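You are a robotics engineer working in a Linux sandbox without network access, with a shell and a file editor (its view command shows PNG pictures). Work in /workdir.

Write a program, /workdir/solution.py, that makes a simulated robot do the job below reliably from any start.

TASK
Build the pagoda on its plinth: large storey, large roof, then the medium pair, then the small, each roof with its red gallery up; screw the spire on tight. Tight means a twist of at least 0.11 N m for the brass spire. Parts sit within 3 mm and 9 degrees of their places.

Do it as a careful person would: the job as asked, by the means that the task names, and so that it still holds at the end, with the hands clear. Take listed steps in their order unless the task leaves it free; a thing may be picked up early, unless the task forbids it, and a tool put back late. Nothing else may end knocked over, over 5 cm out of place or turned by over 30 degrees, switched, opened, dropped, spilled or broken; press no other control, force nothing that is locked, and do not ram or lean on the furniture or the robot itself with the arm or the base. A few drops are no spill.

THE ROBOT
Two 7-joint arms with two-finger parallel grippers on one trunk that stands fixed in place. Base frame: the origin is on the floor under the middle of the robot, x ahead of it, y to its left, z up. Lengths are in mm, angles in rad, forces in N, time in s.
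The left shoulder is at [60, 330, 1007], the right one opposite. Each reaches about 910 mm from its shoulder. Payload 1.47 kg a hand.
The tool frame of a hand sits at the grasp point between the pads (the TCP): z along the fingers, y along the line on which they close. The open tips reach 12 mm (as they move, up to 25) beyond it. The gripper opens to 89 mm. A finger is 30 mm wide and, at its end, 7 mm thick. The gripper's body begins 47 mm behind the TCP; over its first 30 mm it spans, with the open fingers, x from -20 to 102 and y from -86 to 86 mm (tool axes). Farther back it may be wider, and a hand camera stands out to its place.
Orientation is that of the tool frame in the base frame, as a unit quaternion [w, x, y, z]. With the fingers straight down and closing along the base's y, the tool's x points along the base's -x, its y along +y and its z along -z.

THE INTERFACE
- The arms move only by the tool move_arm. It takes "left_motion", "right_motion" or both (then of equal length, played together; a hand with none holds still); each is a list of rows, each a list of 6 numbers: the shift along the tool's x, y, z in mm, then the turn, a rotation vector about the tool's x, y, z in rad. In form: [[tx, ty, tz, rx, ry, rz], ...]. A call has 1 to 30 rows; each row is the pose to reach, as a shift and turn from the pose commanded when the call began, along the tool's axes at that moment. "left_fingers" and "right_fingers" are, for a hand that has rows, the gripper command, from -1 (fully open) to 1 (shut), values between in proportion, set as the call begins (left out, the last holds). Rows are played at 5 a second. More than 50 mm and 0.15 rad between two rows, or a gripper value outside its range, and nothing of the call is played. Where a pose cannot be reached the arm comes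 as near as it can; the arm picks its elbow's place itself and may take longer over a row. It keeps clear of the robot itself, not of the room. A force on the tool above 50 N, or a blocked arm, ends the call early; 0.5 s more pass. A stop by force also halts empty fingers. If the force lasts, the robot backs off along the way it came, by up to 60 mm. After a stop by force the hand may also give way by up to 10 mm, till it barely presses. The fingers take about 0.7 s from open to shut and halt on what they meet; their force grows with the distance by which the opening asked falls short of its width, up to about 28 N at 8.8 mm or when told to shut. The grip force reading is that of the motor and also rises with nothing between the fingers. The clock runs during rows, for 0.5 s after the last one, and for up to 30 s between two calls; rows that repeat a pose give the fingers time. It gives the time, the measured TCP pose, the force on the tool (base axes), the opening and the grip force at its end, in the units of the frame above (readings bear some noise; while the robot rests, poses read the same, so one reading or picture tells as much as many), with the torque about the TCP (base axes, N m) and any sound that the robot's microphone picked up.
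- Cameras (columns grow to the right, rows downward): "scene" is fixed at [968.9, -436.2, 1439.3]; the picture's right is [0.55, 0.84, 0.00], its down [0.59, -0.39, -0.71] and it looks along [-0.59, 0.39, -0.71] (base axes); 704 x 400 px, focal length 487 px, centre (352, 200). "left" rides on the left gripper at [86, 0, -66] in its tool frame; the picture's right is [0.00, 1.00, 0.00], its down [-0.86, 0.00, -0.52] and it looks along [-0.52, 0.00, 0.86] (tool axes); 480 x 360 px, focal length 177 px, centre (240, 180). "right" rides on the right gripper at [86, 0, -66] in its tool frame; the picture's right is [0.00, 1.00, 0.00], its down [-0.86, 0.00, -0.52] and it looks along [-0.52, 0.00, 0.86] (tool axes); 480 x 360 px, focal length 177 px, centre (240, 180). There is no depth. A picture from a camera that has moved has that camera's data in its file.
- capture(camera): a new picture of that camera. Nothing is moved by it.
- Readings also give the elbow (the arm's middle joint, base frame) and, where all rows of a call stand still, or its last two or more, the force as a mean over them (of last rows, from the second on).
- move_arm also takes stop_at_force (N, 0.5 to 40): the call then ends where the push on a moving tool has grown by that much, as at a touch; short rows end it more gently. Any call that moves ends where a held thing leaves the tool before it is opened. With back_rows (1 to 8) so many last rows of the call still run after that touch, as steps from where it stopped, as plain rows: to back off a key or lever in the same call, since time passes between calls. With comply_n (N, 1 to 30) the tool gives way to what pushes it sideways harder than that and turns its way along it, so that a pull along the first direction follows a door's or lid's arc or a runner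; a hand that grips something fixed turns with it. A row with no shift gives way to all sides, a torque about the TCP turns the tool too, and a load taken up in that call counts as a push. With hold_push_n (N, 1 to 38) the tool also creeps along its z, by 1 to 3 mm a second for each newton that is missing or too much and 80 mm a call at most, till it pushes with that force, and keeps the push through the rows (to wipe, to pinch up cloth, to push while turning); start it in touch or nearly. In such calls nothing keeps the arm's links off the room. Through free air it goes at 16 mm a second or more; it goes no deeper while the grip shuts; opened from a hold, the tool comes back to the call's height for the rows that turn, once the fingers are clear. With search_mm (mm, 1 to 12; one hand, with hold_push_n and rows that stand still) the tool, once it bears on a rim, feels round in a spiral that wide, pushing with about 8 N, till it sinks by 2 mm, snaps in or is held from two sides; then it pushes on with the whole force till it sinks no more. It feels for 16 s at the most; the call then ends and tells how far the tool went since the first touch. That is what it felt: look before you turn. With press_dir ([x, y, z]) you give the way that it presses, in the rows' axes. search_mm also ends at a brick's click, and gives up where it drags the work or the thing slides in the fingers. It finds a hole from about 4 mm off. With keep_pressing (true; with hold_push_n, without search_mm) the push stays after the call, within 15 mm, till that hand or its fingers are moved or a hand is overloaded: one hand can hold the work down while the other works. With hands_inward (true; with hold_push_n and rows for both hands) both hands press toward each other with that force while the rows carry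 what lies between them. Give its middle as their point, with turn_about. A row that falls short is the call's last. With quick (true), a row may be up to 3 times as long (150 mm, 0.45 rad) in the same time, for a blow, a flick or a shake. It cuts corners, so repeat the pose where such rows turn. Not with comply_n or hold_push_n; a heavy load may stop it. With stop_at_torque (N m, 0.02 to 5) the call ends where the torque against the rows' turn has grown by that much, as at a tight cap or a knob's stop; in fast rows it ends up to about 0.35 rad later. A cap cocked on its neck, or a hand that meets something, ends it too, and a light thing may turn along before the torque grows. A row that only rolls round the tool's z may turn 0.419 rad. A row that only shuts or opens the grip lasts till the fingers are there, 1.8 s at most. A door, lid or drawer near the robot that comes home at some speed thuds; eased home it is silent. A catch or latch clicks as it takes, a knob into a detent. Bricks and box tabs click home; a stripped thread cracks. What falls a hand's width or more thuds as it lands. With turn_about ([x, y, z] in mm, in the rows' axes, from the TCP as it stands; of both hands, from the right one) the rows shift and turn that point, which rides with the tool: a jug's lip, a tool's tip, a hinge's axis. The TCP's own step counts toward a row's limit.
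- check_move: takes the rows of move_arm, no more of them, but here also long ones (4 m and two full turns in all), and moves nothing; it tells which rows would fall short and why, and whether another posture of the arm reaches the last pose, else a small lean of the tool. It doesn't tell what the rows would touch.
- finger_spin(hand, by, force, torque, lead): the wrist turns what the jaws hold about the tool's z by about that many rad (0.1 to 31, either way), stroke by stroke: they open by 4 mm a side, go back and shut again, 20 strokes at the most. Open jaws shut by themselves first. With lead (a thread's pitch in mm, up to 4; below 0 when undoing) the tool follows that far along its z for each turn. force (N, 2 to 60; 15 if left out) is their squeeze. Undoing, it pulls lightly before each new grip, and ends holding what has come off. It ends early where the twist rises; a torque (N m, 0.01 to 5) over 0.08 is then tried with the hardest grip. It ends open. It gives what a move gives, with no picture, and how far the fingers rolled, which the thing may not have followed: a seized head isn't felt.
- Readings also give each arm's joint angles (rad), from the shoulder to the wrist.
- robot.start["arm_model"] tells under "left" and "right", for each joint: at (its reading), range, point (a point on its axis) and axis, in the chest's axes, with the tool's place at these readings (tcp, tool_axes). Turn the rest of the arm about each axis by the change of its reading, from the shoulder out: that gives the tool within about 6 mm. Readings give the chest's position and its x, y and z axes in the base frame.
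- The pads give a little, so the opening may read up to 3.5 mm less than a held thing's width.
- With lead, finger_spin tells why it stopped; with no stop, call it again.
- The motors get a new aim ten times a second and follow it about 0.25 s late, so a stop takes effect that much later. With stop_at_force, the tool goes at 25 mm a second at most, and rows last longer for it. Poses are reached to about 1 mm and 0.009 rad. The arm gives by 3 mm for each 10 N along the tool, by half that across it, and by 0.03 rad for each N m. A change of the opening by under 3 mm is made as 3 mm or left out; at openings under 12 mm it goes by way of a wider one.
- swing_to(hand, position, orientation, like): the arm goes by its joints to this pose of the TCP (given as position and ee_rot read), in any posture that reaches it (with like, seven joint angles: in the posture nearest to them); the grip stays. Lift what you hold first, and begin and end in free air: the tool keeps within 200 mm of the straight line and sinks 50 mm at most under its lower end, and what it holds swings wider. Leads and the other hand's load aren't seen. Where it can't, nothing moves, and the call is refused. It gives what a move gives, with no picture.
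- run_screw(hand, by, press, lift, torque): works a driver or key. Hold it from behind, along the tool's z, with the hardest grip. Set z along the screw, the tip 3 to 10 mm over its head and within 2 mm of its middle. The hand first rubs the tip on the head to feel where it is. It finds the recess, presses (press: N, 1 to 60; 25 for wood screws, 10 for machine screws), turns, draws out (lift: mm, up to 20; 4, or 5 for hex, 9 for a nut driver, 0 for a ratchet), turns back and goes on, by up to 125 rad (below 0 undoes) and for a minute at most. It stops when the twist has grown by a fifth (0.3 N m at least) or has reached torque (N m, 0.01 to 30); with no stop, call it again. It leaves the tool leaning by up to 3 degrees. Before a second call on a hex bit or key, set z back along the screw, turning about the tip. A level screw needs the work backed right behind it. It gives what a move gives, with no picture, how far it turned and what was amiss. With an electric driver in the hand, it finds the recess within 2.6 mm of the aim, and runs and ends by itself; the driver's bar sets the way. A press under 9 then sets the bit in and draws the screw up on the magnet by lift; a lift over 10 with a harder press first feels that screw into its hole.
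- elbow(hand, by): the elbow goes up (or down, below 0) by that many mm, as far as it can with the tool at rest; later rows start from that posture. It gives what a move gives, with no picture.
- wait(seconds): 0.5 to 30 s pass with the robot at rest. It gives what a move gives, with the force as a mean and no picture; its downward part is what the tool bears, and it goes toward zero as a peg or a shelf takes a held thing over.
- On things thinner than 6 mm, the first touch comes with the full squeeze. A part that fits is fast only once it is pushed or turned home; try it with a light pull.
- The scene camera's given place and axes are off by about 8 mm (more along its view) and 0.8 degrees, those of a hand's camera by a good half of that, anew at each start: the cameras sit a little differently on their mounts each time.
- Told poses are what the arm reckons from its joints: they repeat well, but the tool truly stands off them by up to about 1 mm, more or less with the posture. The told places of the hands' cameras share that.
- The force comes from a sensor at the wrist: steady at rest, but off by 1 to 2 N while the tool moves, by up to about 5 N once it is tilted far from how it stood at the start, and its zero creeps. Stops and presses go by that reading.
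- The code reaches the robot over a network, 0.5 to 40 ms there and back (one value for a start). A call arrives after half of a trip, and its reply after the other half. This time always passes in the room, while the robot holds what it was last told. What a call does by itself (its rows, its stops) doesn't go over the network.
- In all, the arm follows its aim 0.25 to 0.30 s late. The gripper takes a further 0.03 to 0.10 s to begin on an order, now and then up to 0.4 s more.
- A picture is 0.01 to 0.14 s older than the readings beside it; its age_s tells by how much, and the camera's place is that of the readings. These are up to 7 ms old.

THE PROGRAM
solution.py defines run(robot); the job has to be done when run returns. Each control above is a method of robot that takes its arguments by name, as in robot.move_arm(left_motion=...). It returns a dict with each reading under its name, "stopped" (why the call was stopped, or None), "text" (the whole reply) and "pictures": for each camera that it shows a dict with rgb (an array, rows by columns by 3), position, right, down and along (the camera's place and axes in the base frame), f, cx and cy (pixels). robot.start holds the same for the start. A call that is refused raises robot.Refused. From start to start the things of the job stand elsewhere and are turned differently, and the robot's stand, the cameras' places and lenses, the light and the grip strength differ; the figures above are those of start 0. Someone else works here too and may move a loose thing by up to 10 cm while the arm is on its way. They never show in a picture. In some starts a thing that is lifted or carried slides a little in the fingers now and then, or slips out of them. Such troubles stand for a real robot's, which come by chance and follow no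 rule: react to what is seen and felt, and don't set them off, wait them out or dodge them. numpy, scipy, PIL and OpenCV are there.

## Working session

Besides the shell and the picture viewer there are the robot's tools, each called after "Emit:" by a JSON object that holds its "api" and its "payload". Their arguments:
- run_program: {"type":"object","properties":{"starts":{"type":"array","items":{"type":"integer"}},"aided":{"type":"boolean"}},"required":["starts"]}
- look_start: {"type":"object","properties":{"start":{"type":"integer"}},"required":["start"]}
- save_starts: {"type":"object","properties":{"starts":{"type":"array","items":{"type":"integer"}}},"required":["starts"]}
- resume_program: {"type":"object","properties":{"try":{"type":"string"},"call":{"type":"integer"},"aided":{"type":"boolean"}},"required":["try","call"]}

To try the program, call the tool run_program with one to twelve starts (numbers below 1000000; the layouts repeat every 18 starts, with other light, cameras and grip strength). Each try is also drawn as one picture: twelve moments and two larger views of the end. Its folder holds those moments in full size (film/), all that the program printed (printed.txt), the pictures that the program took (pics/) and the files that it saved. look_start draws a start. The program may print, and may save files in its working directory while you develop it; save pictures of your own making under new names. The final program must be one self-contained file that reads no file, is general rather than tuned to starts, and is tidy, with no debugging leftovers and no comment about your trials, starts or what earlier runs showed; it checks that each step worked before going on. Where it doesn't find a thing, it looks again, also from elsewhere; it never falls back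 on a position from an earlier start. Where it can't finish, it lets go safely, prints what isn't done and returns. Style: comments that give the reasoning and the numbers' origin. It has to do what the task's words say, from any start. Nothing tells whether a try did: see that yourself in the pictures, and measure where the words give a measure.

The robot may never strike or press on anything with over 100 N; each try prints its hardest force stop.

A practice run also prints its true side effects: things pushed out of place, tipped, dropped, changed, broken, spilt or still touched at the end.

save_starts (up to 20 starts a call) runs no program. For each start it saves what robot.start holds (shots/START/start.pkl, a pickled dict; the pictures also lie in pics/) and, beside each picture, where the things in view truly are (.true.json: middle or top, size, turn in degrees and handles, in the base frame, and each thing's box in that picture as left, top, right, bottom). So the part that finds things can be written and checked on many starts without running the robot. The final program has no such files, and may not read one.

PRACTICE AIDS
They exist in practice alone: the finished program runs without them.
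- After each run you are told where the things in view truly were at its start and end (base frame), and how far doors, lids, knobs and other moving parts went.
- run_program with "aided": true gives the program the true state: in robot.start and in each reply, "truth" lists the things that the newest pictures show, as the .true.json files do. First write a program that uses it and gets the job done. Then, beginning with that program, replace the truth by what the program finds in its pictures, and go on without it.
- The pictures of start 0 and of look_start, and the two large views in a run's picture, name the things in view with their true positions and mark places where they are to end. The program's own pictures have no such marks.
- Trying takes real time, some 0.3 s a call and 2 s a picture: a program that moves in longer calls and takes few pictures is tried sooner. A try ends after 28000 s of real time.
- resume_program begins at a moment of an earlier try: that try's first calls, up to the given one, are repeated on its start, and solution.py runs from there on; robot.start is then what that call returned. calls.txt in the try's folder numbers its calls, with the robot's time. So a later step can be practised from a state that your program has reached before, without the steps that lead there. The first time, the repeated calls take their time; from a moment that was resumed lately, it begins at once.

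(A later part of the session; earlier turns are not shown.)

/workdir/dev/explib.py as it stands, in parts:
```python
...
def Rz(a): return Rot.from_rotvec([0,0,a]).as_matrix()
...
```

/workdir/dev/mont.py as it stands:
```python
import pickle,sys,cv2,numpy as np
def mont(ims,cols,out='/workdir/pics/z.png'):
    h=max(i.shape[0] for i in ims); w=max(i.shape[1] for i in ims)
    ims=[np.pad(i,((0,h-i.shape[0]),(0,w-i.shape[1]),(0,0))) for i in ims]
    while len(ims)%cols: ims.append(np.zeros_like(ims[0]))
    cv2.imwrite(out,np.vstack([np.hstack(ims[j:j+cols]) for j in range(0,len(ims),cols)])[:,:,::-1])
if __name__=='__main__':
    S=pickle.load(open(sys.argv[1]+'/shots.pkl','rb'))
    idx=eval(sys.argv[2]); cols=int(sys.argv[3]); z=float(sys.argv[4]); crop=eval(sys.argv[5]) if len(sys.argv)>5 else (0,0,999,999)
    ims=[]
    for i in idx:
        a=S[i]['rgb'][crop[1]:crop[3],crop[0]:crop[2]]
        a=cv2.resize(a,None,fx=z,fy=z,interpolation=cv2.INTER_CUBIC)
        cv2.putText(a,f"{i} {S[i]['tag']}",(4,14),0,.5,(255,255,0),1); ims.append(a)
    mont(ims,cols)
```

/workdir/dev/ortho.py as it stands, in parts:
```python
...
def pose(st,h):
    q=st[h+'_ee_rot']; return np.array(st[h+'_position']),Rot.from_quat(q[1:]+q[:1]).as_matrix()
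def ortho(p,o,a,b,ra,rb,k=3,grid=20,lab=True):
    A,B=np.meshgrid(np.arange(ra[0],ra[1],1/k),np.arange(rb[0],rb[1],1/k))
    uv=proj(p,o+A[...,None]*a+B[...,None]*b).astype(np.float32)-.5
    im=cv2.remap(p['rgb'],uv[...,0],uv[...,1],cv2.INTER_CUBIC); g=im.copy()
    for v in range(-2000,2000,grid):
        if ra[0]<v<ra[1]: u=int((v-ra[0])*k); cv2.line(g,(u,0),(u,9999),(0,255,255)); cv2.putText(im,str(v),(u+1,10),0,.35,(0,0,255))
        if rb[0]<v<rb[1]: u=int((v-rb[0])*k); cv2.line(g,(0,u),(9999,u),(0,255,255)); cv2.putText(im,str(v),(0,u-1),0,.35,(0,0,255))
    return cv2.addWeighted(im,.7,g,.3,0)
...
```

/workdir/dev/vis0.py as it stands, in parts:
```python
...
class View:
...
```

```bash
cd /workdir
cat > dev/t.py <<'E'
import sys; sys.path.insert(0,'dev')
from ortho import *; from vis0 import View
S=pickle.load(open('runs/003_start8/shots.pkl','rb')); Ms,Q=pickle.load(open('dev/cal8.pkl','rb'))
def cal(i,j=None):
    m=Ms[(j or i)-1]; C,R=View(S[i],m).pose(); return dict(S[i],position=C,right=R[:,0],down=R[:,1],along=R[:,2],f=S[i]['f']*(1+m[6]))
e=np.eye(3); ims=[]
c=cal(22); c['rgb']=(255*(c['rgb']/255.)**.5).astype(np.uint8); p,R=pose(S[22]['st'],'right')
for s in(-1,1): ims.append(ortho(c,p+R[:,1]*44.4*s,R[:,0],R[:,2],(-25,25),(-35,25),k=7,grid=10))
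for s in(-1,1): ims.append(ortho(c,p+R[:,0]*15,R[:,1]*s,R[:,2],(25,75),(-35,25),k=7,grid=10))
for n,i,w in(('large pagoda storey',17,52),('medium pagoda storey',12,44),('small pagoda storey',19,36),('pagoda plinth',23,88)):
    q=Q[n]; c=cal(i); o=np.r_[q[:2],760]
    R=max([Rz(q[2]+k*np.pi/2) for k in range(4)],key=lambda R:R[:,0]@(c['position']-o))
    ims.append(ortho(c,o+R[:,0]*w/2,R[:,1],e[2],(-29,29) if w<80 else (0,58),(-3,36),k=6,grid=10))
mont(ims,4)
E
python3 dev/t.py
```

```text
(no output)
```

View /workdir/pics/z.png

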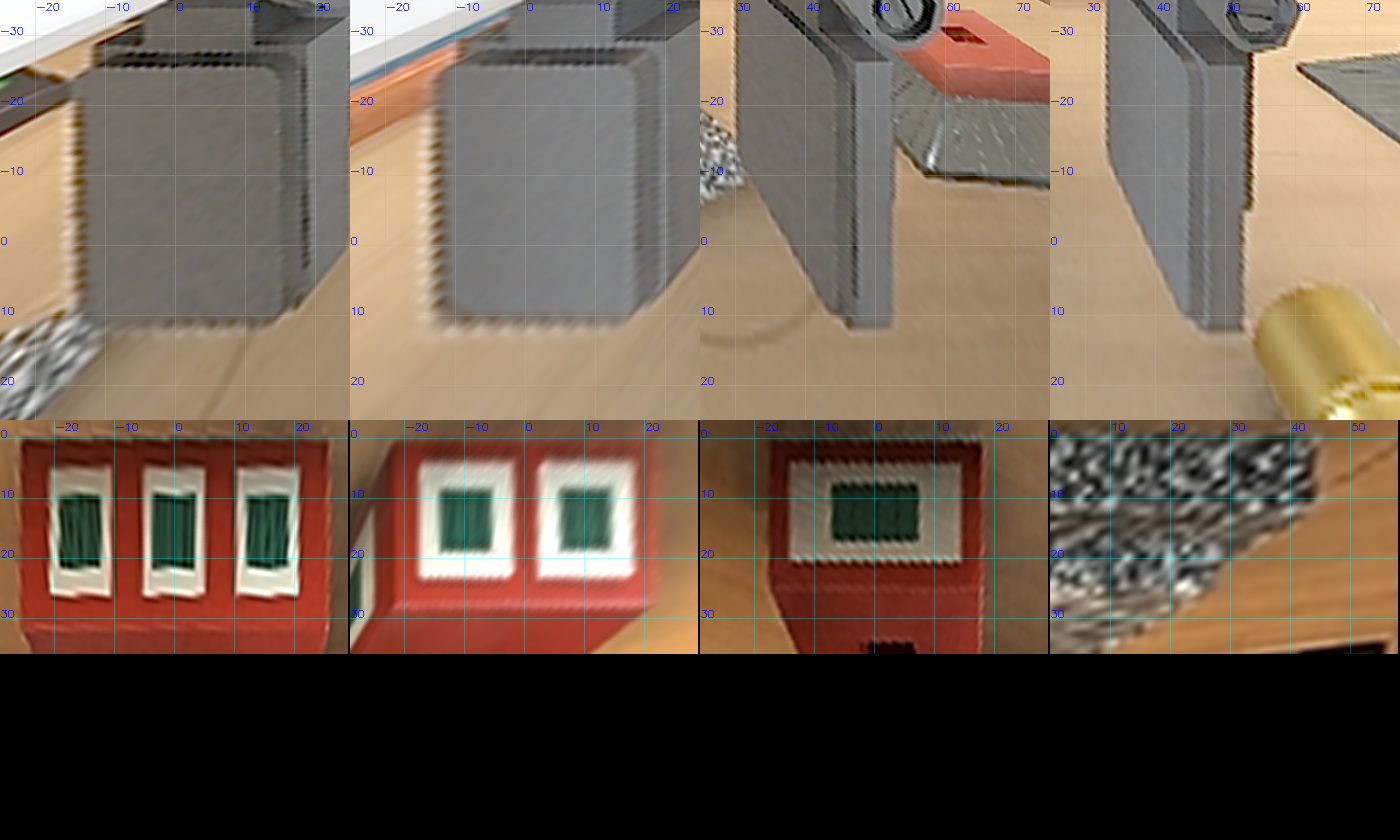

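```bash
cd /workdir && ls -la . src dev runs && cat src/a_base.py src/b_arm.py
```

```text
.:
total 60
drwxr-xr-x  8 agent agent  4096 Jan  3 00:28 .
drwxr-xr-x 22 root  root   4096 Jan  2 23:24 ..
drwxr-xr-x  2 agent agent  4096 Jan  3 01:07 dev
drwxr-xr-x  2 agent agent  4096 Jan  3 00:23 pics
drwxr-xr-x 14 agent agent  4096 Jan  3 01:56 runs
drwxr-xr-x 20 agent agent  4096 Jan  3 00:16 shots
-rw-r--r--  1 agent agent 17557 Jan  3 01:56 solution.py
drwxr-xr-x  2 agent agent  4096 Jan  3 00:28 src
drwxr-xr-x  3 agent agent  4096 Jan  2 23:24 start0
-rw-r--r--  1 agent agent   994 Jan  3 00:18 survey.py

dev:
total 68
drwxr-xr-x 2 agent agent 4096 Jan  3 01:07 .
drwxr-xr-x 8 agent agent 4096 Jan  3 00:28 ..
-rw-r--r-- 1 agent agent 3092 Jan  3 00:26 cal8.pkl
-rw-r--r-- 1 agent agent 4318 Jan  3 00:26 dims.py
-rw-r--r-- 1 agent agent 2028 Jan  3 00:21 e1.py
-rw-r--r-- 1 agent agent 3521 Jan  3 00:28 e2.py
-rw-r--r-- 1 agent agent 1906 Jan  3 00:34 e3.py
-rw-r--r-- 1 agent agent  937 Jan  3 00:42 e4.py
-rw-r--r-- 1 agent agent 1122 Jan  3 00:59 e5.py
-rw-r--r-- 1 agent agent  982 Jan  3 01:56 e6.py
-rw-r--r-- 1 agent agent 2797 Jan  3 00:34 ebase.py
-rw-r--r-- 1 agent agent 2019 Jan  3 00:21 explib.py
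-rw-r--r-- 1 agent agent  852 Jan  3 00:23 mont.py
-rw-r--r-- 1 agent agent 1554 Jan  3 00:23 ortho.py
-rw-r--r-- 1 agent agent 1008 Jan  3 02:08 t.py
-rw-r--r-- 1 agent agent 2453 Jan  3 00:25 vis0.py

runs:
total 56
drwxr-xr-x 14 agent agent 4096 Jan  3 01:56 .
drwxr-xr-x  8 agent agent 4096 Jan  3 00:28 ..
drwxr-xr-x  3 agent agent 4096 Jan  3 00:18 002_start13
drwxr-xr-x  4 agent agent 4096 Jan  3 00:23 003_start8
drwxr-xr-x  4 agent agent 4096 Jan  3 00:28 004_start5
drwxr-xr-x  4 agent agent 4096 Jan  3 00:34 005_start5
drwxr-xr-x  4 agent agent 4096 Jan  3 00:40 006_start5
drwxr-xr-x  4 agent agent 4096 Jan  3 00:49 007_start5
drwxr-xr-x  4 agent agent 4096 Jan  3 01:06 008_start5
drwxr-xr-x  4 agent agent 4096 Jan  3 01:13 009_start5
drwxr-xr-x  4 agent agent 4096 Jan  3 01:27 010_start5
drwxr-xr-x  4 agent agent 4096 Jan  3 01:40 011_start5
drwxr-xr-x  4 agent agent 4096 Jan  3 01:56 012_start5
drwxr-xr-x  4 agent agent 4096 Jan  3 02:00 013_start5

src:
total 28
drwxr-xr-x 2 agent agent 4096 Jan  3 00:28 .
drwxr-xr-x 8 agent agent 4096 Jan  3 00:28 ..
-rw-r--r-- 1 agent agent 1355 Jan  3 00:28 a_base.py
-rw-r--r-- 1 agent agent 6415 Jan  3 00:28 b_arm.py
-rw-r--r-- 1 agent agent 6008 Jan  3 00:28 d_plan.py
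"""Build the pagoda on its plinth and screw the spire on."""
import math

import cv2
import numpy as np
from scipy.spatial.transform import Rotation

TABLE_Z = 760.0
POST_TOP = 185.0
X, Y, Z = np.eye(3)
DEG = math.pi / 180


def frame(position=(0, 0, 0), rotvec=(0, 0, 0)):
    """A pose as a 4 x 4 matrix."""
    pose = np.eye(4)
    pose[:3, :3] = cv2.Rodrigues(np.asarray(rotvec, float))[0]
    pose[:3, 3] = position
    return pose


def turn(rotvec):
    return frame(rotvec=rotvec)


def shifted(pose, by):
    """The pose, moved along the base axes."""
    return frame(by) @ pose


def apply(pose, points):
    return np.asarray(points, float) @ pose[:3, :3].T + pose[:3, 3]


def between(a, b):
    """Shift and rotation vector that lead from pose a to pose b, in a's axes."""
    step = np.linalg.inv(a) @ b
    return np.r_[step[:3, 3], Rotation.from_matrix(step[:3, :3]).as_rotvec()]


def norm(v):
    return np.linalg.norm(v, axis=-1)


def tool(heading, tilt):
    """Fingers down, then tilted to point along the heading; the camera trails."""
    return turn(heading * Z) @ turn((math.pi - tilt) * Y)


def tip_reach(opening):
    """How far the finger tips reach beyond the TCP: they swing on 55 mm links."""
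    return math.sqrt(55 ** 2 - (opening / 2 - 8.7) ** 2) - 29.9


class Trouble(Exception):
    """A step did not work out."""


FULL_OPENING = 88.7


class Arm:
    """One arm: its readings, its kinematics and its moves."""

    def __init__(self, robot, side, readings):
        self.robot, self.side, self.readings = robot, side, readings
        model = robot.start["arm_model"][side]
        self.zero, self.limits, self.points, self.axes = (
            np.array(model[key], float) for key in ("at", "range", "point", "axis"))
        self.axes /= norm(self.axes)[:, None]
        self.tcp = frame(model["tcp"], Rotation.from_matrix(
            np.transpose(model["tool_axes"])).as_rotvec())
        self.chest = frame(robot.start["chest position"])
        self.shoulder = apply(self.chest, self.points[0])

    def read(self, name):
        return np.array(self.readings[f"{self.side}_{name}"], float)

    @property
    def pose(self):
        rotation = Rotation.from_quat(np.roll(self.read("ee_rot"), -1))
        return frame(self.read("position"), rotation.as_rotvec())

    @property
    def joints(self):
        return self.read("joint angles")

    @property
    def opening(self):
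        return float(self.read("width"))

    def call(self, control, **arguments):
        reply = getattr(self.robot, control)(**arguments)
        self.readings.update(reply)
        return reply

    def forward(self, joints):
        """Tool poses, joint places and joint axes for many postures at once."""
        pose = np.tile(self.chest, (len(joints), 1, 1))
        places, axes = [], []
        for point, axis, angle in zip(self.points, self.axes, (joints - self.zero).T):
            places.append(pose[:, :3, :3] @ point + pose[:, :3, 3])
            axes.append(pose[:, :3, :3] @ axis)
            step = np.tile(np.eye(4), (len(joints), 1, 1))
            step[:, :3, :3] = Rotation.from_rotvec(angle[:, None] * axis).as_matrix()
            step[:, :3, 3] = point - step[:, :3, :3] @ point
            pose = pose @ step
        return pose @ self.tcp, np.stack(places, 1), np.stack(axes, 1)

    def step_toward(self, joints, goals):
        """The least joint motion toward the goals, which is how the arm plays rows."""
        pose, places, axes = self.forward(joints)
        twist = goals[:, :3, :3] @ pose[:, :3, :3].transpose(0, 2, 1)
        error = np.c_[(goals - pose)[:, :3, 3] / 1000,
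                      Rotation.from_matrix(twist).as_rotvec()]
        lever = (pose[:, None, :3, 3] - places) / 1000
        columns = np.concatenate([np.cross(axes, lever), axes], 2)
        gram = columns.transpose(0, 2, 1) @ columns + 1e-4 * np.eye(6)
        change = (columns @ np.linalg.solve(gram, error[..., None]))[..., 0]
        change /= np.maximum(1, np.abs(change).max(1, keepdims=True) / 0.5)
        return joints + change, norm(error)

    def postures(self, goals, rng):
        """For each goal one elbow-up posture, from a random lean of the upper arm."""
        count = len(goals)
        sign = self.axes[0, 2]
        away = goals[:, :3, 3] - 200 * goals[:, :3, 2] - self.shoulder
        bearing = np.arctan2(away[:, 1], away[:, 0])
        joints = np.tile([0, 0, 0, 1.7, 0, 1.0, 0], (count, 1))
        joints[:, 1] = rng.uniform(-1.0, 1.0, count)
        joints[:, 2] = rng.uniform(-1.8, 1.8, count)
        joints[:, 0] = sign * bearing - joints[:, 2]
        pose, _, axes = self.forward(joints)
        joints[:, 6] = np.arctan2(
            (np.cross(pose[:, :3, 1], goals[:, :3, 1]) * axes[:, 6]).sum(1),
            (pose[:, :3, 1] * goals[:, :3, 1]).sum(1))
        for _ in range(14):
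            joints, _ = self.step_toward(joints, goals)
        return (joints + math.pi) % (2 * math.pi) - math.pi

    def move(self, *goals, step=35.0, rest=0, opening=None, **options):
        """Go straight from goal to goal, step mm a row; returns why it stopped early."""
        poses, last = [], self.pose
        for goal in goals:
            way = between(last, goal)
            rows = max(1, math.ceil(max(norm(way[:3]) / step, norm(way[3:]) / 0.12)))
            poses += [last @ frame(way[:3] * k / rows, way[3:] * k / rows)
                      for k in range(1, rows + 1)]
            last = goal
        poses += [last] * rest
        if opening is not None:
            options[self.side + "_fingers"] = float(np.clip(1 - 2 * opening / FULL_OPENING, -1, 1))
        for first in range(0, len(poses), 24):
            options[self.side + "_motion"] = [
                between(self.pose, pose).tolist() for pose in poses[first:first + 24]]
            stopped = self.call("move_arm", **options)["stopped"]
            if stopped:
                return stopped
        return None

    def set_fingers(self, opening):
        self.move(self.pose, opening=opening, rest=1)

    def swing(self, joints):
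        pose = self.forward(joints[None])[0][0]
        quaternion = np.roll(Rotation.from_matrix(pose[:3, :3]).as_quat(), 1)
        return self.call("swing_to", hand=self.side, position=pose[:3, 3].tolist(),
                         orientation=quaternion.tolist(), like=joints.tolist())["stopped"]

    def spheres(self, joints, opening):
        """Centres and radii of balls that cover fingers, hand and arm, in this order."""
        pose, places, axes = self.forward(joints)
        pad, tip = opening / 2, tip_reach(opening)
        hand = [(x, side * (pad + 4), tip - back, 5 + back / 8)
                for x in (-10, 0, 10) for side in (-1, 1) for back in (5, 20)]
        for side in (-1, 1):
            hand += [(0, side * (pad + 12), tip - 42, 17),
                     (0, side * (50 + pad / 2), -35 - pad * 0.7, 15), (0, side * 24, -76, 35)]
        hand += [(-44, 0, -99, 27), (93, 0, -78, 19)]
        hand += [(0, 0, z, 50) for z in (-120, -165, -210, -255)]
        hand = np.array(hand, float)
        centres = hand[:, :3] @ pose[:, :3, :3].transpose(0, 2, 1) + pose[:, None, :3, 3]
        elbow, wrist = places[:, 3], places[:, 5]
        back = axes[:, 4] * np.sign(((elbow - wrist) * axes[:, 4]).sum(1, keepdims=True))
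        outward = axes[:, 5] * np.sign(self.shoulder[1])
        links = [(0, 0, 48), (0, 62, 44), (50, 62, 44), (100, 50, 44), (150, 20, 48),
                 (200, 0, 50), (250, 0, 52), (300, 0, 55)]
        arm = [wrist + along * back + aside * outward for along, aside, _ in links] + [elbow]
        radii = np.r_[hand[:, 3], [radius for *_, radius in links], 85]
        return np.concatenate([centres, np.stack(arm, 1)], 1), radii
```

```bash
cd /workdir && cat src/d_plan.py dev/ebase.py dev/e2.py
```

```text
FINGER_BALLS, HAND_BALLS = 12, 24


def gaps(centres, radii, boxes):
    """Distance of each ball from the nearest of the boxes (pose, half sizes)."""
    gap = np.full(centres.shape[:-1], 1e3)
    for pose, half in boxes:
        outside = np.abs((centres - pose[:3, 3]) @ pose[:3, :3]) - half
        gap = np.minimum(gap, norm(np.maximum(outside, 0)))
    return gap - radii


class Planner:
    """Chooses the arm, its posture and one of several routes for the tool."""

    def __init__(self, arms, corner):
        self.arms = arms
        self.rng = np.random.default_rng(0)
        self.loose, self.pagoda = [], []
        self.room = [(frame([corner[0] + 115, corner[1] - 262, 1000]), [48, 200, 1000]),
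                     (frame([corner[0] + 620, corner[1] - 225, 460]), [400, 200, 460]),
                     (frame([corner[0] + 620, corner[1] - 310, 650]), [400, 200, 650])]

    def strain(self, arm, joints, opening, at_pagoda=False):
        """0 for a posture with room to spare, 1 or more for one that is ruled out."""
        centres, radii = arm.spheres(joints, opening)
        links = slice(HAND_BALLS, None)
        things = gaps(centres, radii, self.loose + self.pagoda)
        near = gaps(centres, radii, self.loose) if at_pagoda else things
        other = next(one for one in self.arms if one is not arm)
        balls, sizes = other.spheres(other.joints[None], other.opening)
        body = slice(FINGER_BALLS, None)
        apart = norm(centres[:, body, None] - balls[0, body]) - radii[body, None] - sizes[body]
        margins = (  # value, least allowed, comfortable
            (gaps(centres, radii, self.room).min(1), 10, 60),
            (near[:, :FINGER_BALLS].min(1), 0.5, 6),
            (near[:, FINGER_BALLS:HAND_BALLS].min(1), 3, 15),
            (things[:, links].min(1), 20, 60),
            ((centres[:, links, 2] - radii[links]).min(1) - TABLE_Z, 60, 120),
            (apart.min((1, 2)), 30, 70),
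            (np.minimum(joints - arm.limits[:, 0], arm.limits[:, 1] - joints).min(1), 0.08, 0.35),
            (joints[:, 3], 0.62, 1.0))
        return np.max([np.maximum(0, (fine - value) / (fine - least))
                       for value, least, fine in margins], axis=0)

    def rate(self, arm, routes, opening, pagoda_from, tries):
        """Play each route from several postures; returns routes, postures and costs."""
        index = np.repeat(np.arange(len(routes)), tries)
        first = joints = arm.postures(routes[index, 0], self.rng)
        worst, travel = np.zeros((2, len(index)))
        for leg in range(routes.shape[1] - 1):
            ways = np.array([between(route[leg], route[leg + 1]) for route in routes])
            steps = 1 + int(max(norm(ways[:, :3]).max() / 25, norm(ways[:, 3:]).max() / 0.15))
            for share in np.arange(1, steps + 1) / steps:
                if not len(index):
                    return index, first, worst
                goals = np.array([route[leg] @ frame(way[:3] * share, way[3:] * share)
                                  for route, way in zip(routes, ways)])[index]
                before = joints
                for _ in range(3):
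                    joints, error = arm.step_toward(joints, goals)
                change = np.abs(joints - before).max(1)
                worst = np.maximum(worst, self.strain(arm, joints, opening, leg >= pagoda_from))
                keep = (worst < 1) & (error < 0.003) & (change < 0.45)
                index, first, joints, worst, travel = (
                    values[keep] for values in (index, first, joints, worst, travel + change))
        return index, first, 4 * worst ** 2 + 0.1 * travel

    def swing_path(self, arm, goal):
        """Postures that lead the empty hand to the goal posture through free air."""
        start = arm.joints
        ends = arm.forward(np.array([start, goal]))[0][:, 2, 3]
        allowed = max(1.0, self.strain(arm, start[None], arm.opening)[0] + 0.05)
        share = np.linspace(0, 1, 41)[:, None]
        best = None
        for spread in [0] + [0.25] * 25 + [0.6] * 40:
            bow = self.rng.normal(0, spread, 7)
            path = start + share * (goal - start) + np.sin(math.pi * share) * bow
            worst = self.strain(arm, path, arm.opening).max()
            lowest = arm.forward(path)[0][:, 2, 3].min()
            cost = 4 * worst ** 2 + 0.5 * norm(bow)
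            if worst < allowed and lowest > min(ends.min(), TABLE_Z + POST_TOP + 45) - 10:
                if best is None or cost < best[0]:
                    best = cost, path
                if cost < 0.5:
                    break
        return None if best is None else best[1]

    def swing(self, arm, goal):
        path = self.swing_path(arm, goal)
        if path is None:
            return False
        length = (np.abs(np.diff(path, axis=0)).sum(0) * [1, 1, 1, 1, 1, 1, 0.3]).max()
        stops = np.linspace(0, len(path) - 1, 2 + int(length / 0.5))[1:].astype(int)
        try:
            return not any(arm.swing(path[stop]) for stop in stops)
        except arm.robot.Refused as e:
            print('refused', e)  #DBG
            return False

    def begin(self, routes, penalties, opening, pagoda_from=99, arms=None, tries=20):
        """Bring the best arm to the start of the best route; returns both."""
        routes = np.array(routes)
        options = []
        for arm in arms or self.arms:
            index, first, cost = self.rate(arm, routes, opening, pagoda_from, tries)
            cost = cost + np.asarray(penalties)[index] + 0.06 * norm(first - arm.joints)
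            cost += 1.0 if arm.side == "right" else 0.0
            options += [(cost[k], arm, index[k], first[k]) for k in np.argsort(cost)[:6]]
        for cost, arm, choice, joints in sorted(options, key=lambda option: option[0]):
            print('  plan', arm.side, choice, round(cost, 2), joints.round(2))  #DBG
            if self.swing(arm, joints):
                return arm, choice
        raise Trouble("no arm has a clear way")

import pickle, time
PARTS=[('large pagoda storey',52,32,52,13),('large pagoda roof',92,23,48,13.5),('medium pagoda storey',44,28,44,11),('medium pagoda roof',80,23,40,13.5),('small pagoda storey',36,25,36,9),('small pagoda roof',68,23,28,13.5)]
class E:
    def __init__(s,robot):
        robot.start.setdefault('arm_model',AM); s.r=robot; s.rd=dict(robot.start); s.L,s.R=s.arms=[Arm(robot,h,s.rd) for h in('left','right')]
        s.T={t['name']:t for t in robot.start.get('truth',[])}; s.shots=[]
    def shot(s,cam,tag=''):
        o=s.r.capture(camera=cam); s.T.update({t['name']:t for t in o['truth']})
        s.shots.append(dict(o['pictures'][cam],cam=cam,tag=tag,st={k:v for k,v in s.rd.items() if k not in('pictures','arm_model','text','truth')},truth=dict(s.T)))
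        pickle.dump(s.shots,open('shots.pkl','wb'))
    def say(s,a,tag): print(tag,s.rd['t'],a.read('position'),'F',a.read('contact_force'),'T',a.read('torque'),'w',a.opening,a.read('grip_force'),[l for l in s.rd['text'].split('\n') if not l.startswith(('left_','right_','t:','chest','left joints','right joints'))] or '')
    def P(s,n): t=s.T[n]; return frame(t['centre'][:2]+[760],t['yaw']*DEG*Z)
    def box(s,n): t=s.T[n]; return (frame(t['centre'],t['yaw']*DEG*Z),np.array(t['size'])/2)
AM={'left': {'at': [1.10811, -0.68295, -0.62483, 2.18149, -0.37786, 1.54584, -2.53369], 'range': [[-3.05433, 3.05433], [-2.02458, 2.05949], [-3.05433, 3.05433], [-0.05236, 3.15905], [-3.05433, 3.05433], [-1.65806, 3.10669], [-3.05433, 3.05433]], 'point': [[60.0, 330.0, 0.0], [60.0, 330.0, 0.0], [-22.5, 495.5, 227.3], [19.7, 479.6, 254.1], [318.5, 306.4, 317.4], [318.5, 306.4, 317.4], [380.8, 263.0, 220.4]], 'axis': [[0.0, 0.0, -1.0], [0.8948, 0.4464, 0.0], [0.2817, -0.5648, -0.7757], [0.5232, 0.7681, -0.3692], [-0.8204, 0.5712, 0.0255], [0.5714, 0.8207, -0.0004], [0.0007, 0.0, 1.0]], 'slides': [False, False, False, False, False, False, False], 'tcp': [380.7, 263.0, 70.6], 'tool_axes': [[-1.0, 0.0002, 0.0007], [0.0002, 1.0, 0.0], [-0.0007, 0.0, -1.0]]}, 'right': {'at': [0.72047, -0.16476, -0.02182, 1.80868, -0.00367, 1.49749, -2.44189], 'range': [[-3.05433, 3.05433], [-2.02458, 2.05949], [-3.05433, 3.05433], [-0.05236, 3.15905], [-3.05433, 3.05433], [-1.65806, 3.10669], [-3.05433, 3.05433]], 'point': [[60.0, -330.0, 0.0], [60.0, -330.0, 0.0], [23.9, -361.7, 289.0], [63.6, -328.4, 297.6], [329.5, -105.1, 349.9], [329.5, -105.1, 349.9], [387.7, -56.1, 252.9]], 'axis': [[0.0, 0.0, 1.0], [-0.6598, 0.7514, 0.0], [-0.1232, -0.1082, 0.9865], [-0.6435, 0.7654, 0.0036], [0.7632, 0.642, -0.0731],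 [-0.6437, 0.7652, -0.0001], [0.0002, 0.0, -1.0]], 'slides': [False, False, False, False, False, False, False], 'tcp': [387.7, -56.1, 103.1], 'tool_axes': [[-1.0, 0.0004, -0.0002], [0.0004, 1.0, 0.0], [0.0002, 0.0, -1.0]]}}
import pickle, time
PARTS=[('large pagoda storey',52,32,52,13),('large pagoda roof',92,23,48,13.5),('medium pagoda storey',44,28,44,11),('medium pagoda roof',80,23,40,13.5),('small pagoda storey',36,25,36,9),('small pagoda roof',68,23,28,13.5)]
class E:
    def __init__(s,robot):
        s.r=robot; s.rd=dict(robot.start); s.L,s.R=s.arms=[Arm(robot,h,s.rd) for h in('left','right')]
        s.T={t['name']:t for t in robot.start.get('truth',[])}; s.shots=[]
    def shot(s,cam,tag=''):
        o=s.r.capture(camera=cam); s.T.update({t['name']:t for t in o['truth']})
        s.shots.append(dict(o['pictures'][cam],cam=cam,tag=tag,st={k:v for k,v in s.rd.items() if k not in('pictures','arm_model','text','truth')},truth=dict(s.T)))
        pickle.dump(s.shots,open('shots.pkl','wb'))
    def say(s,a,tag): print(tag,s.rd['t'],a.read('position'),'F',a.read('contact_force'),'T',a.read('torque'),'w',a.opening,a.read('grip_force'),s.rd['stopped'] or '',[l for l in s.rd['text'].split('\n') if not l.startswith(('left_','right_','t:','chest','left joints','right joints'))] or '')
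    def P(s,n): t=s.T[n]; return frame(t['centre'][:2]+[760],t['yaw']*DEG*Z)
    def box(s,n): t=s.T[n]; return (frame(t['centre'],t['yaw']*DEG*Z),np.array(t['size'])/2)
def run(robot):
    e=E(robot); L,R=e.arms
    e.shot('scene'); b=e.T['new paperback']['centre']; corner=[b[0]-330,b[1]-377]
    pl=Planner(e.arms,corner)
    p=R.pose; R.move(frame([260,p[1,3],1080])@tool(0,0),frame([260,-230,1080])@tool(60*DEG,0)); print(R.joints)
    top=760+19.
    for i,(n,w,h,g,low) in enumerate(PARTS):
        B=e.P('pagoda plinth'); P=e.P(n)
        pl.loose=[e.box(m[0]) for m in PARTS[i+1:]]; pl.pagoda=[(B,[6,6,185]),(B,[46,46,top-760])]
        tilt=(32 if i==0 else 30 if i<3 else [0,15,25][i-3])*DEG
        ext=tip_reach(g); fwd=14 if i==0 else 11 if i<3 else ext*math.sin(tilt)-(0 if tilt==0 else 5)
        G=frame([-fwd,0,low+ext*math.cos(tilt)+15*math.sin(tilt)])@tool(0,tilt)
        routes=[]
        for k in range(4):
            for m in range(4):
                a=P@turn(k*90*DEG*Z)@G; b=B@turn(m*90*DEG*Z)@G
                routes.append([shifted(a,210*Z),a,shifted(a,210*Z),shifted(b,205*Z),shifted(b,(top-760)*Z)])
        t0=time.process_time(); arm,c=pl.begin(routes,[0]*16,g+16,3); rt=routes[c]; print('cpu',time.process_time()-t0)
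        arm.move(shifted(rt[1],100*Z),opening=g+16); e.shot(arm.side,n+' far')
        arm.move(shifted(rt[1],35*Z)); e.shot(arm.side,n+' near')
        P=e.P(n); a=min([P@turn(k*90*DEG*Z)@G for k in range(4)],key=lambda a:norm(between(a,rt[1])[3:]))
        arm.move(shifted(a,35*Z)); arm.move(a,stop_at_force=6); e.say(arm,'down')
        arm.set_fingers(0); e.say(arm,'grip'); e.shot(arm.side,'gripped')
        arm.move(shifted(a,20*Z),step=8); arm.move(shifted(a,210*Z),rt[3]); e.say(arm,'carried')
        B=e.P('pagoda plinth')@turn(c%4*90*DEG*Z)
        for sy in(-30,30):
            arm.move(B@frame([w/2+5,sy,205])@G); e.shot(arm.side,'look')
        print(e.T[n])
        arm.move(B@frame([0,0,200])@G,B@frame([0,0,188])@G,step=20); arm.move(B@frame([0,0,188])@G); e.shot(arm.side,'over')
        for z in [v for v in (175,165,150,120) if v>top-750]+[top-760+6,top-760-6]:
            st=arm.move(B@frame([0,0,z])@G,stop_at_force=4,step=4); e.say(arm,f'  ins {z}')
            if st: break
        e.shot(arm.side,'in'); arm.set_fingers(g+14); e.say(arm,'open'); arm.move(rt[3]); e.shot(arm.side,'after'); print(e.T[n],e.T['pagoda plinth'])
        top=e.T[n]['foot_top_z'][1]
```

```bash
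cd /workdir && cat dev/e3.py dev/e6.py dev/vis0.py dev/mont.py
```

```text
def run(robot):
    print('arm_model' in robot.start)
    e=E(robot); L,R=e.arms
    e.shot('scene'); b=e.T['new paperback']['centre']; corner=[b[0]-330,b[1]-377]
    pl=Planner(e.arms,corner); B=e.P('pagoda plinth'); pl.pagoda=[(B,[6,6,185]),(B,[40,40,160])]
    t=e.T['brass spire']; d=(t['yaw']-90)*DEG
    S=frame(t['centre'][:2]+[760],d*Z)@frame([-34.6,0,12.6],98*DEG*Y)
    routes=[]; Gs=[]
    for k in range(2):
        a=frame(t['centre'][:2]+[760],d*Z)@frame([-34.6+12,0,2.5+25])@tool(k*math.pi,0)
        G=np.linalg.inv(S)@a
        for m in range(12):
            b=B@turn(m*30*DEG*Z)@G; Gs.append(G)
            routes.append([shifted(a,210*Z),a,shifted(a,210*Z),shifted(b,225*Z),shifted(b,182*Z)])
    arm,c=pl.begin(routes,[0]*24,42,3); rt=routes[c]; G=Gs[c]; a=rt[1]
    arm.move(shifted(a,100*Z),opening=42); e.shot(arm.side,'far')
    arm.move(shifted(a,35*Z)); e.shot(arm.side,'near')
    arm.move(a,stop_at_force=6); e.say(arm,'down')
    arm.set_fingers(0); e.say(arm,'grip'); e.shot(arm.side,'gripped')
    arm.move(shifted(a,20*Z),step=8); arm.move(shifted(a,210*Z),rt[3]); e.say(arm,'carried')
    B=B@turn(c%12*30*DEG*Z)
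    for sy in(-25,25):
        arm.move(B@frame([0,sy,200])@G); e.shot(arm.side,'look')
    arm.move(B@frame([0,0,200])@G,B@frame([0,0,189])@G,step=20); arm.move(B@frame([0,0,189])@G); e.shot(arm.side,'over'); print(e.T['brass spire']); e.say(arm,'over')
    err=np.r_[np.array(e.T['brass spire']['centre'][:2])-B[:2,3],0]; B=shifted(B,-err)
    arm.move(B@frame([0,0,189])@G)
    arm.move(B@frame([0,0,174])@G,stop_at_force=3,step=1); e.say(arm,'on'); e.shot(arm.side,'on'); print(e.T['brass spire'])
    arm.set_fingers(42); e.say(arm,'open'); e.shot(arm.side,'open'); print(e.T['brass spire'])
    arm.move(arm.pose@frame([0,0,-50]));e.shot(arm.side,'back'); print(e.T['brass spire'])
    robot.wait(seconds=10); e.shot('scene'); print(e.T['brass spire'])
def run(robot):
    e=E(robot); L,R=e.arms; arm=L
    def tr():
        o=robot.capture(camera='scene'); T={t['name']:t for t in o['truth']}
        return (T['brass spire']['yaw']-T['pagoda plinth']['yaw']+180)%360-180,T['pagoda plinth']['yaw'],T['brass spire']['centre']
    def roll(a,n,dz=0,rest=0,**kw):
        rows=[[0,0,dz*k/n,0,0,a*k/n] for k in range(1,n+1)]
        o=arm.call('move_arm',left_motion=rows+[rows[-1]]*rest,**kw)
    roll(0,2,-6); roll(-1.5,5)
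    for z,ph,w in((968,0,0),(968,.3,0),(968,0,22)):
        c=tr()[2]
        p=arm.pose@turn(ph*Z); p[:3,3]=[c[0],c[1],z]; arm.move(p); arm.move(p); arm.set_fingers(w)
        print('z',arm.pose[:3,3],'w',w,arm.opening,arm.read('grip_force'),end=': ')
        for i in range(12):
            roll(.06,1,rest=3); print(int(arm.read('torque')[2]*100),end=' ')
            if i%4==3: r=tr(); print('(%d,%d,%.1f)'%(r[0],r[1],arm.opening),end=' ')
        print(arm.read('contact_force'))
        arm.set_fingers(38)
import numpy as np, cv2, math
from scipy.spatial.transform import Rotation as Rot
from scipy.optimize import least_squares
def rot(w): return cv2.Rodrigues(np.asarray(w,float))[0]
def Rz(a): return rot([0,0,a])
class View:
    def __init__(s,p,mount):
        s.rgb=p['rgb']; s.img=p['rgb'].astype(np.float32); s.f=p['f']; s.c=np.array([p['cx'],p['cy']])-.5
        s.C0=np.array(p['position'],float); s.R0=np.array([p['right'],p['down'],p['along']]).T; s.mount=mount
    def pose(s,m=None):
        m=s.mount if m is None else m
        return s.C0+s.R0@m[:3], s.R0@rot(m[3:6])
    def proj(s,X,m=None):
        m=s.mount if m is None else m
        C,R=s.pose(m); d=(X-C)@R; u=d[...,:2]/np.maximum(d[...,2:],1)
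        if len(m)>6: u=u*(1+m[6]+m[7]*(u*u).sum(-1,keepdims=True))
        return s.c+s.f*u
def frustum(w0,z0,w1,z1):
    N=[[0,0,-1],[0,0,1]];D=[-z0,z1]
    n=np.array([z1-z0,0,(w0-w1)/2]);n/=np.linalg.norm(n)
    for k in range(4): N.append(Rz(k*np.pi/2)@n);D.append(n@[w0/2,0,z0])
    return np.array(N,float),np.array(D,float)
def hidden(P,C,solid,shrink=.15):
    N,D=solid; a=P@N.T-(D-shrink); b=(C-P)@N.T
    with np.errstate(all='ignore'): t=-a/b
    lo=np.where(b<0,t,0).max(1); hi=np.where(b>0,t,1).min(1)
    return (np.maximum(lo,0)<np.minimum(hi,1))
def ring(w,z): return [([w/2,-w/2,z],[w/2,w/2,z])]
def corner(w0,z0,w1,z1): return [([w0/2,w0/2,z0],[w1/2,w1/2,z1])]
def samples(E,n=12):
    E=np.array(E,float); E=np.concatenate([E@Rz(k*np.pi/2).T for k in range(4)])
    t=np.linspace(.12,.88,n)[None,:,None]; d=E[:,1]-E[:,0]
    return (E[:,:1]+t*d[:,None]).reshape(-1,3),np.repeat(d/np.linalg.norm(d,axis=1,keepdims=True),n,0)
def find(v,X,T,L):
    uv=v.proj(X); t=v.proj(X+.5*T)-uv; t/=np.linalg.norm(t,axis=1,keepdims=True)+1e-9; n=t[:,::-1]*[1,-1]
    s=np.arange(-L-1,L+1.01,.25)
    prof=0
    for k in(-1,0,1):
        q=(uv[:,None]+s[None,:,None]*n[:,None]+k*t[:,None]).astype(np.float32)
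        prof=prof+cv2.remap(v.img,q[...,0],q[...,1],cv2.INTER_CUBIC,borderMode=cv2.BORDER_REPLICATE)/3
    g=np.linalg.norm(prof[:,6:]-prof[:,:-6],axis=2); s=s[3:-3]
    pk=(g[:,1:-1]>=g[:,2:])&(g[:,1:-1]>g[:,:-2])
    sc=np.where(pk,g[:,1:-1]*np.exp(-.5*(s[1:-1]/(.7*L))**2),0); i=sc.argmax(1)+1; r=np.arange(len(i))
    a,b,c=g[r,i-1],g[r,i],g[r,i+1]
    off=s[i]+.25*.5*(a-c)/np.minimum(a-2*b+c,-1e-6)
    h,w=v.img.shape[:2]
    ok=(sc.max(1)>0)&(b>20)&(uv>4).all(1)&(uv<[w-5,h-5]).all(1)
    return uv+off[:,None]*n,n,ok
import pickle,sys,cv2,numpy as np
def mont(ims,cols,out='/workdir/pics/z.png'):
    h=max(i.shape[0] for i in ims); w=max(i.shape[1] for i in ims)
    ims=[np.pad(i,((0,h-i.shape[0]),(0,w-i.shape[1]),(0,0))) for i in ims]
    while len(ims)%cols: ims.append(np.zeros_like(ims[0]))
    cv2.imwrite(out,np.vstack([np.hstack(ims[j:j+cols]) for j in range(0,len(ims),cols)])[:,:,::-1])
if __name__=='__main__':
    S=pickle.load(open(sys.argv[1]+'/shots.pkl','rb'))
    idx=eval(sys.argv[2]); cols=int(sys.argv[3]); z=float(sys.argv[4]); crop=eval(sys.argv[5]) if len(sys.argv)>5 else (0,0,999,999)
    ims=[]
    for i in idx:
        a=S[i]['rgb'][crop[1]:crop[3],crop[0]:crop[2]]
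        a=cv2.resize(a,None,fx=z,fy=z,interpolation=cv2.INTER_CUBIC)
        cv2.putText(a,f"{i} {S[i]['tag']}",(4,14),0,.5,(255,255,0),1); ims.append(a)
    mont(ims,cols)
```

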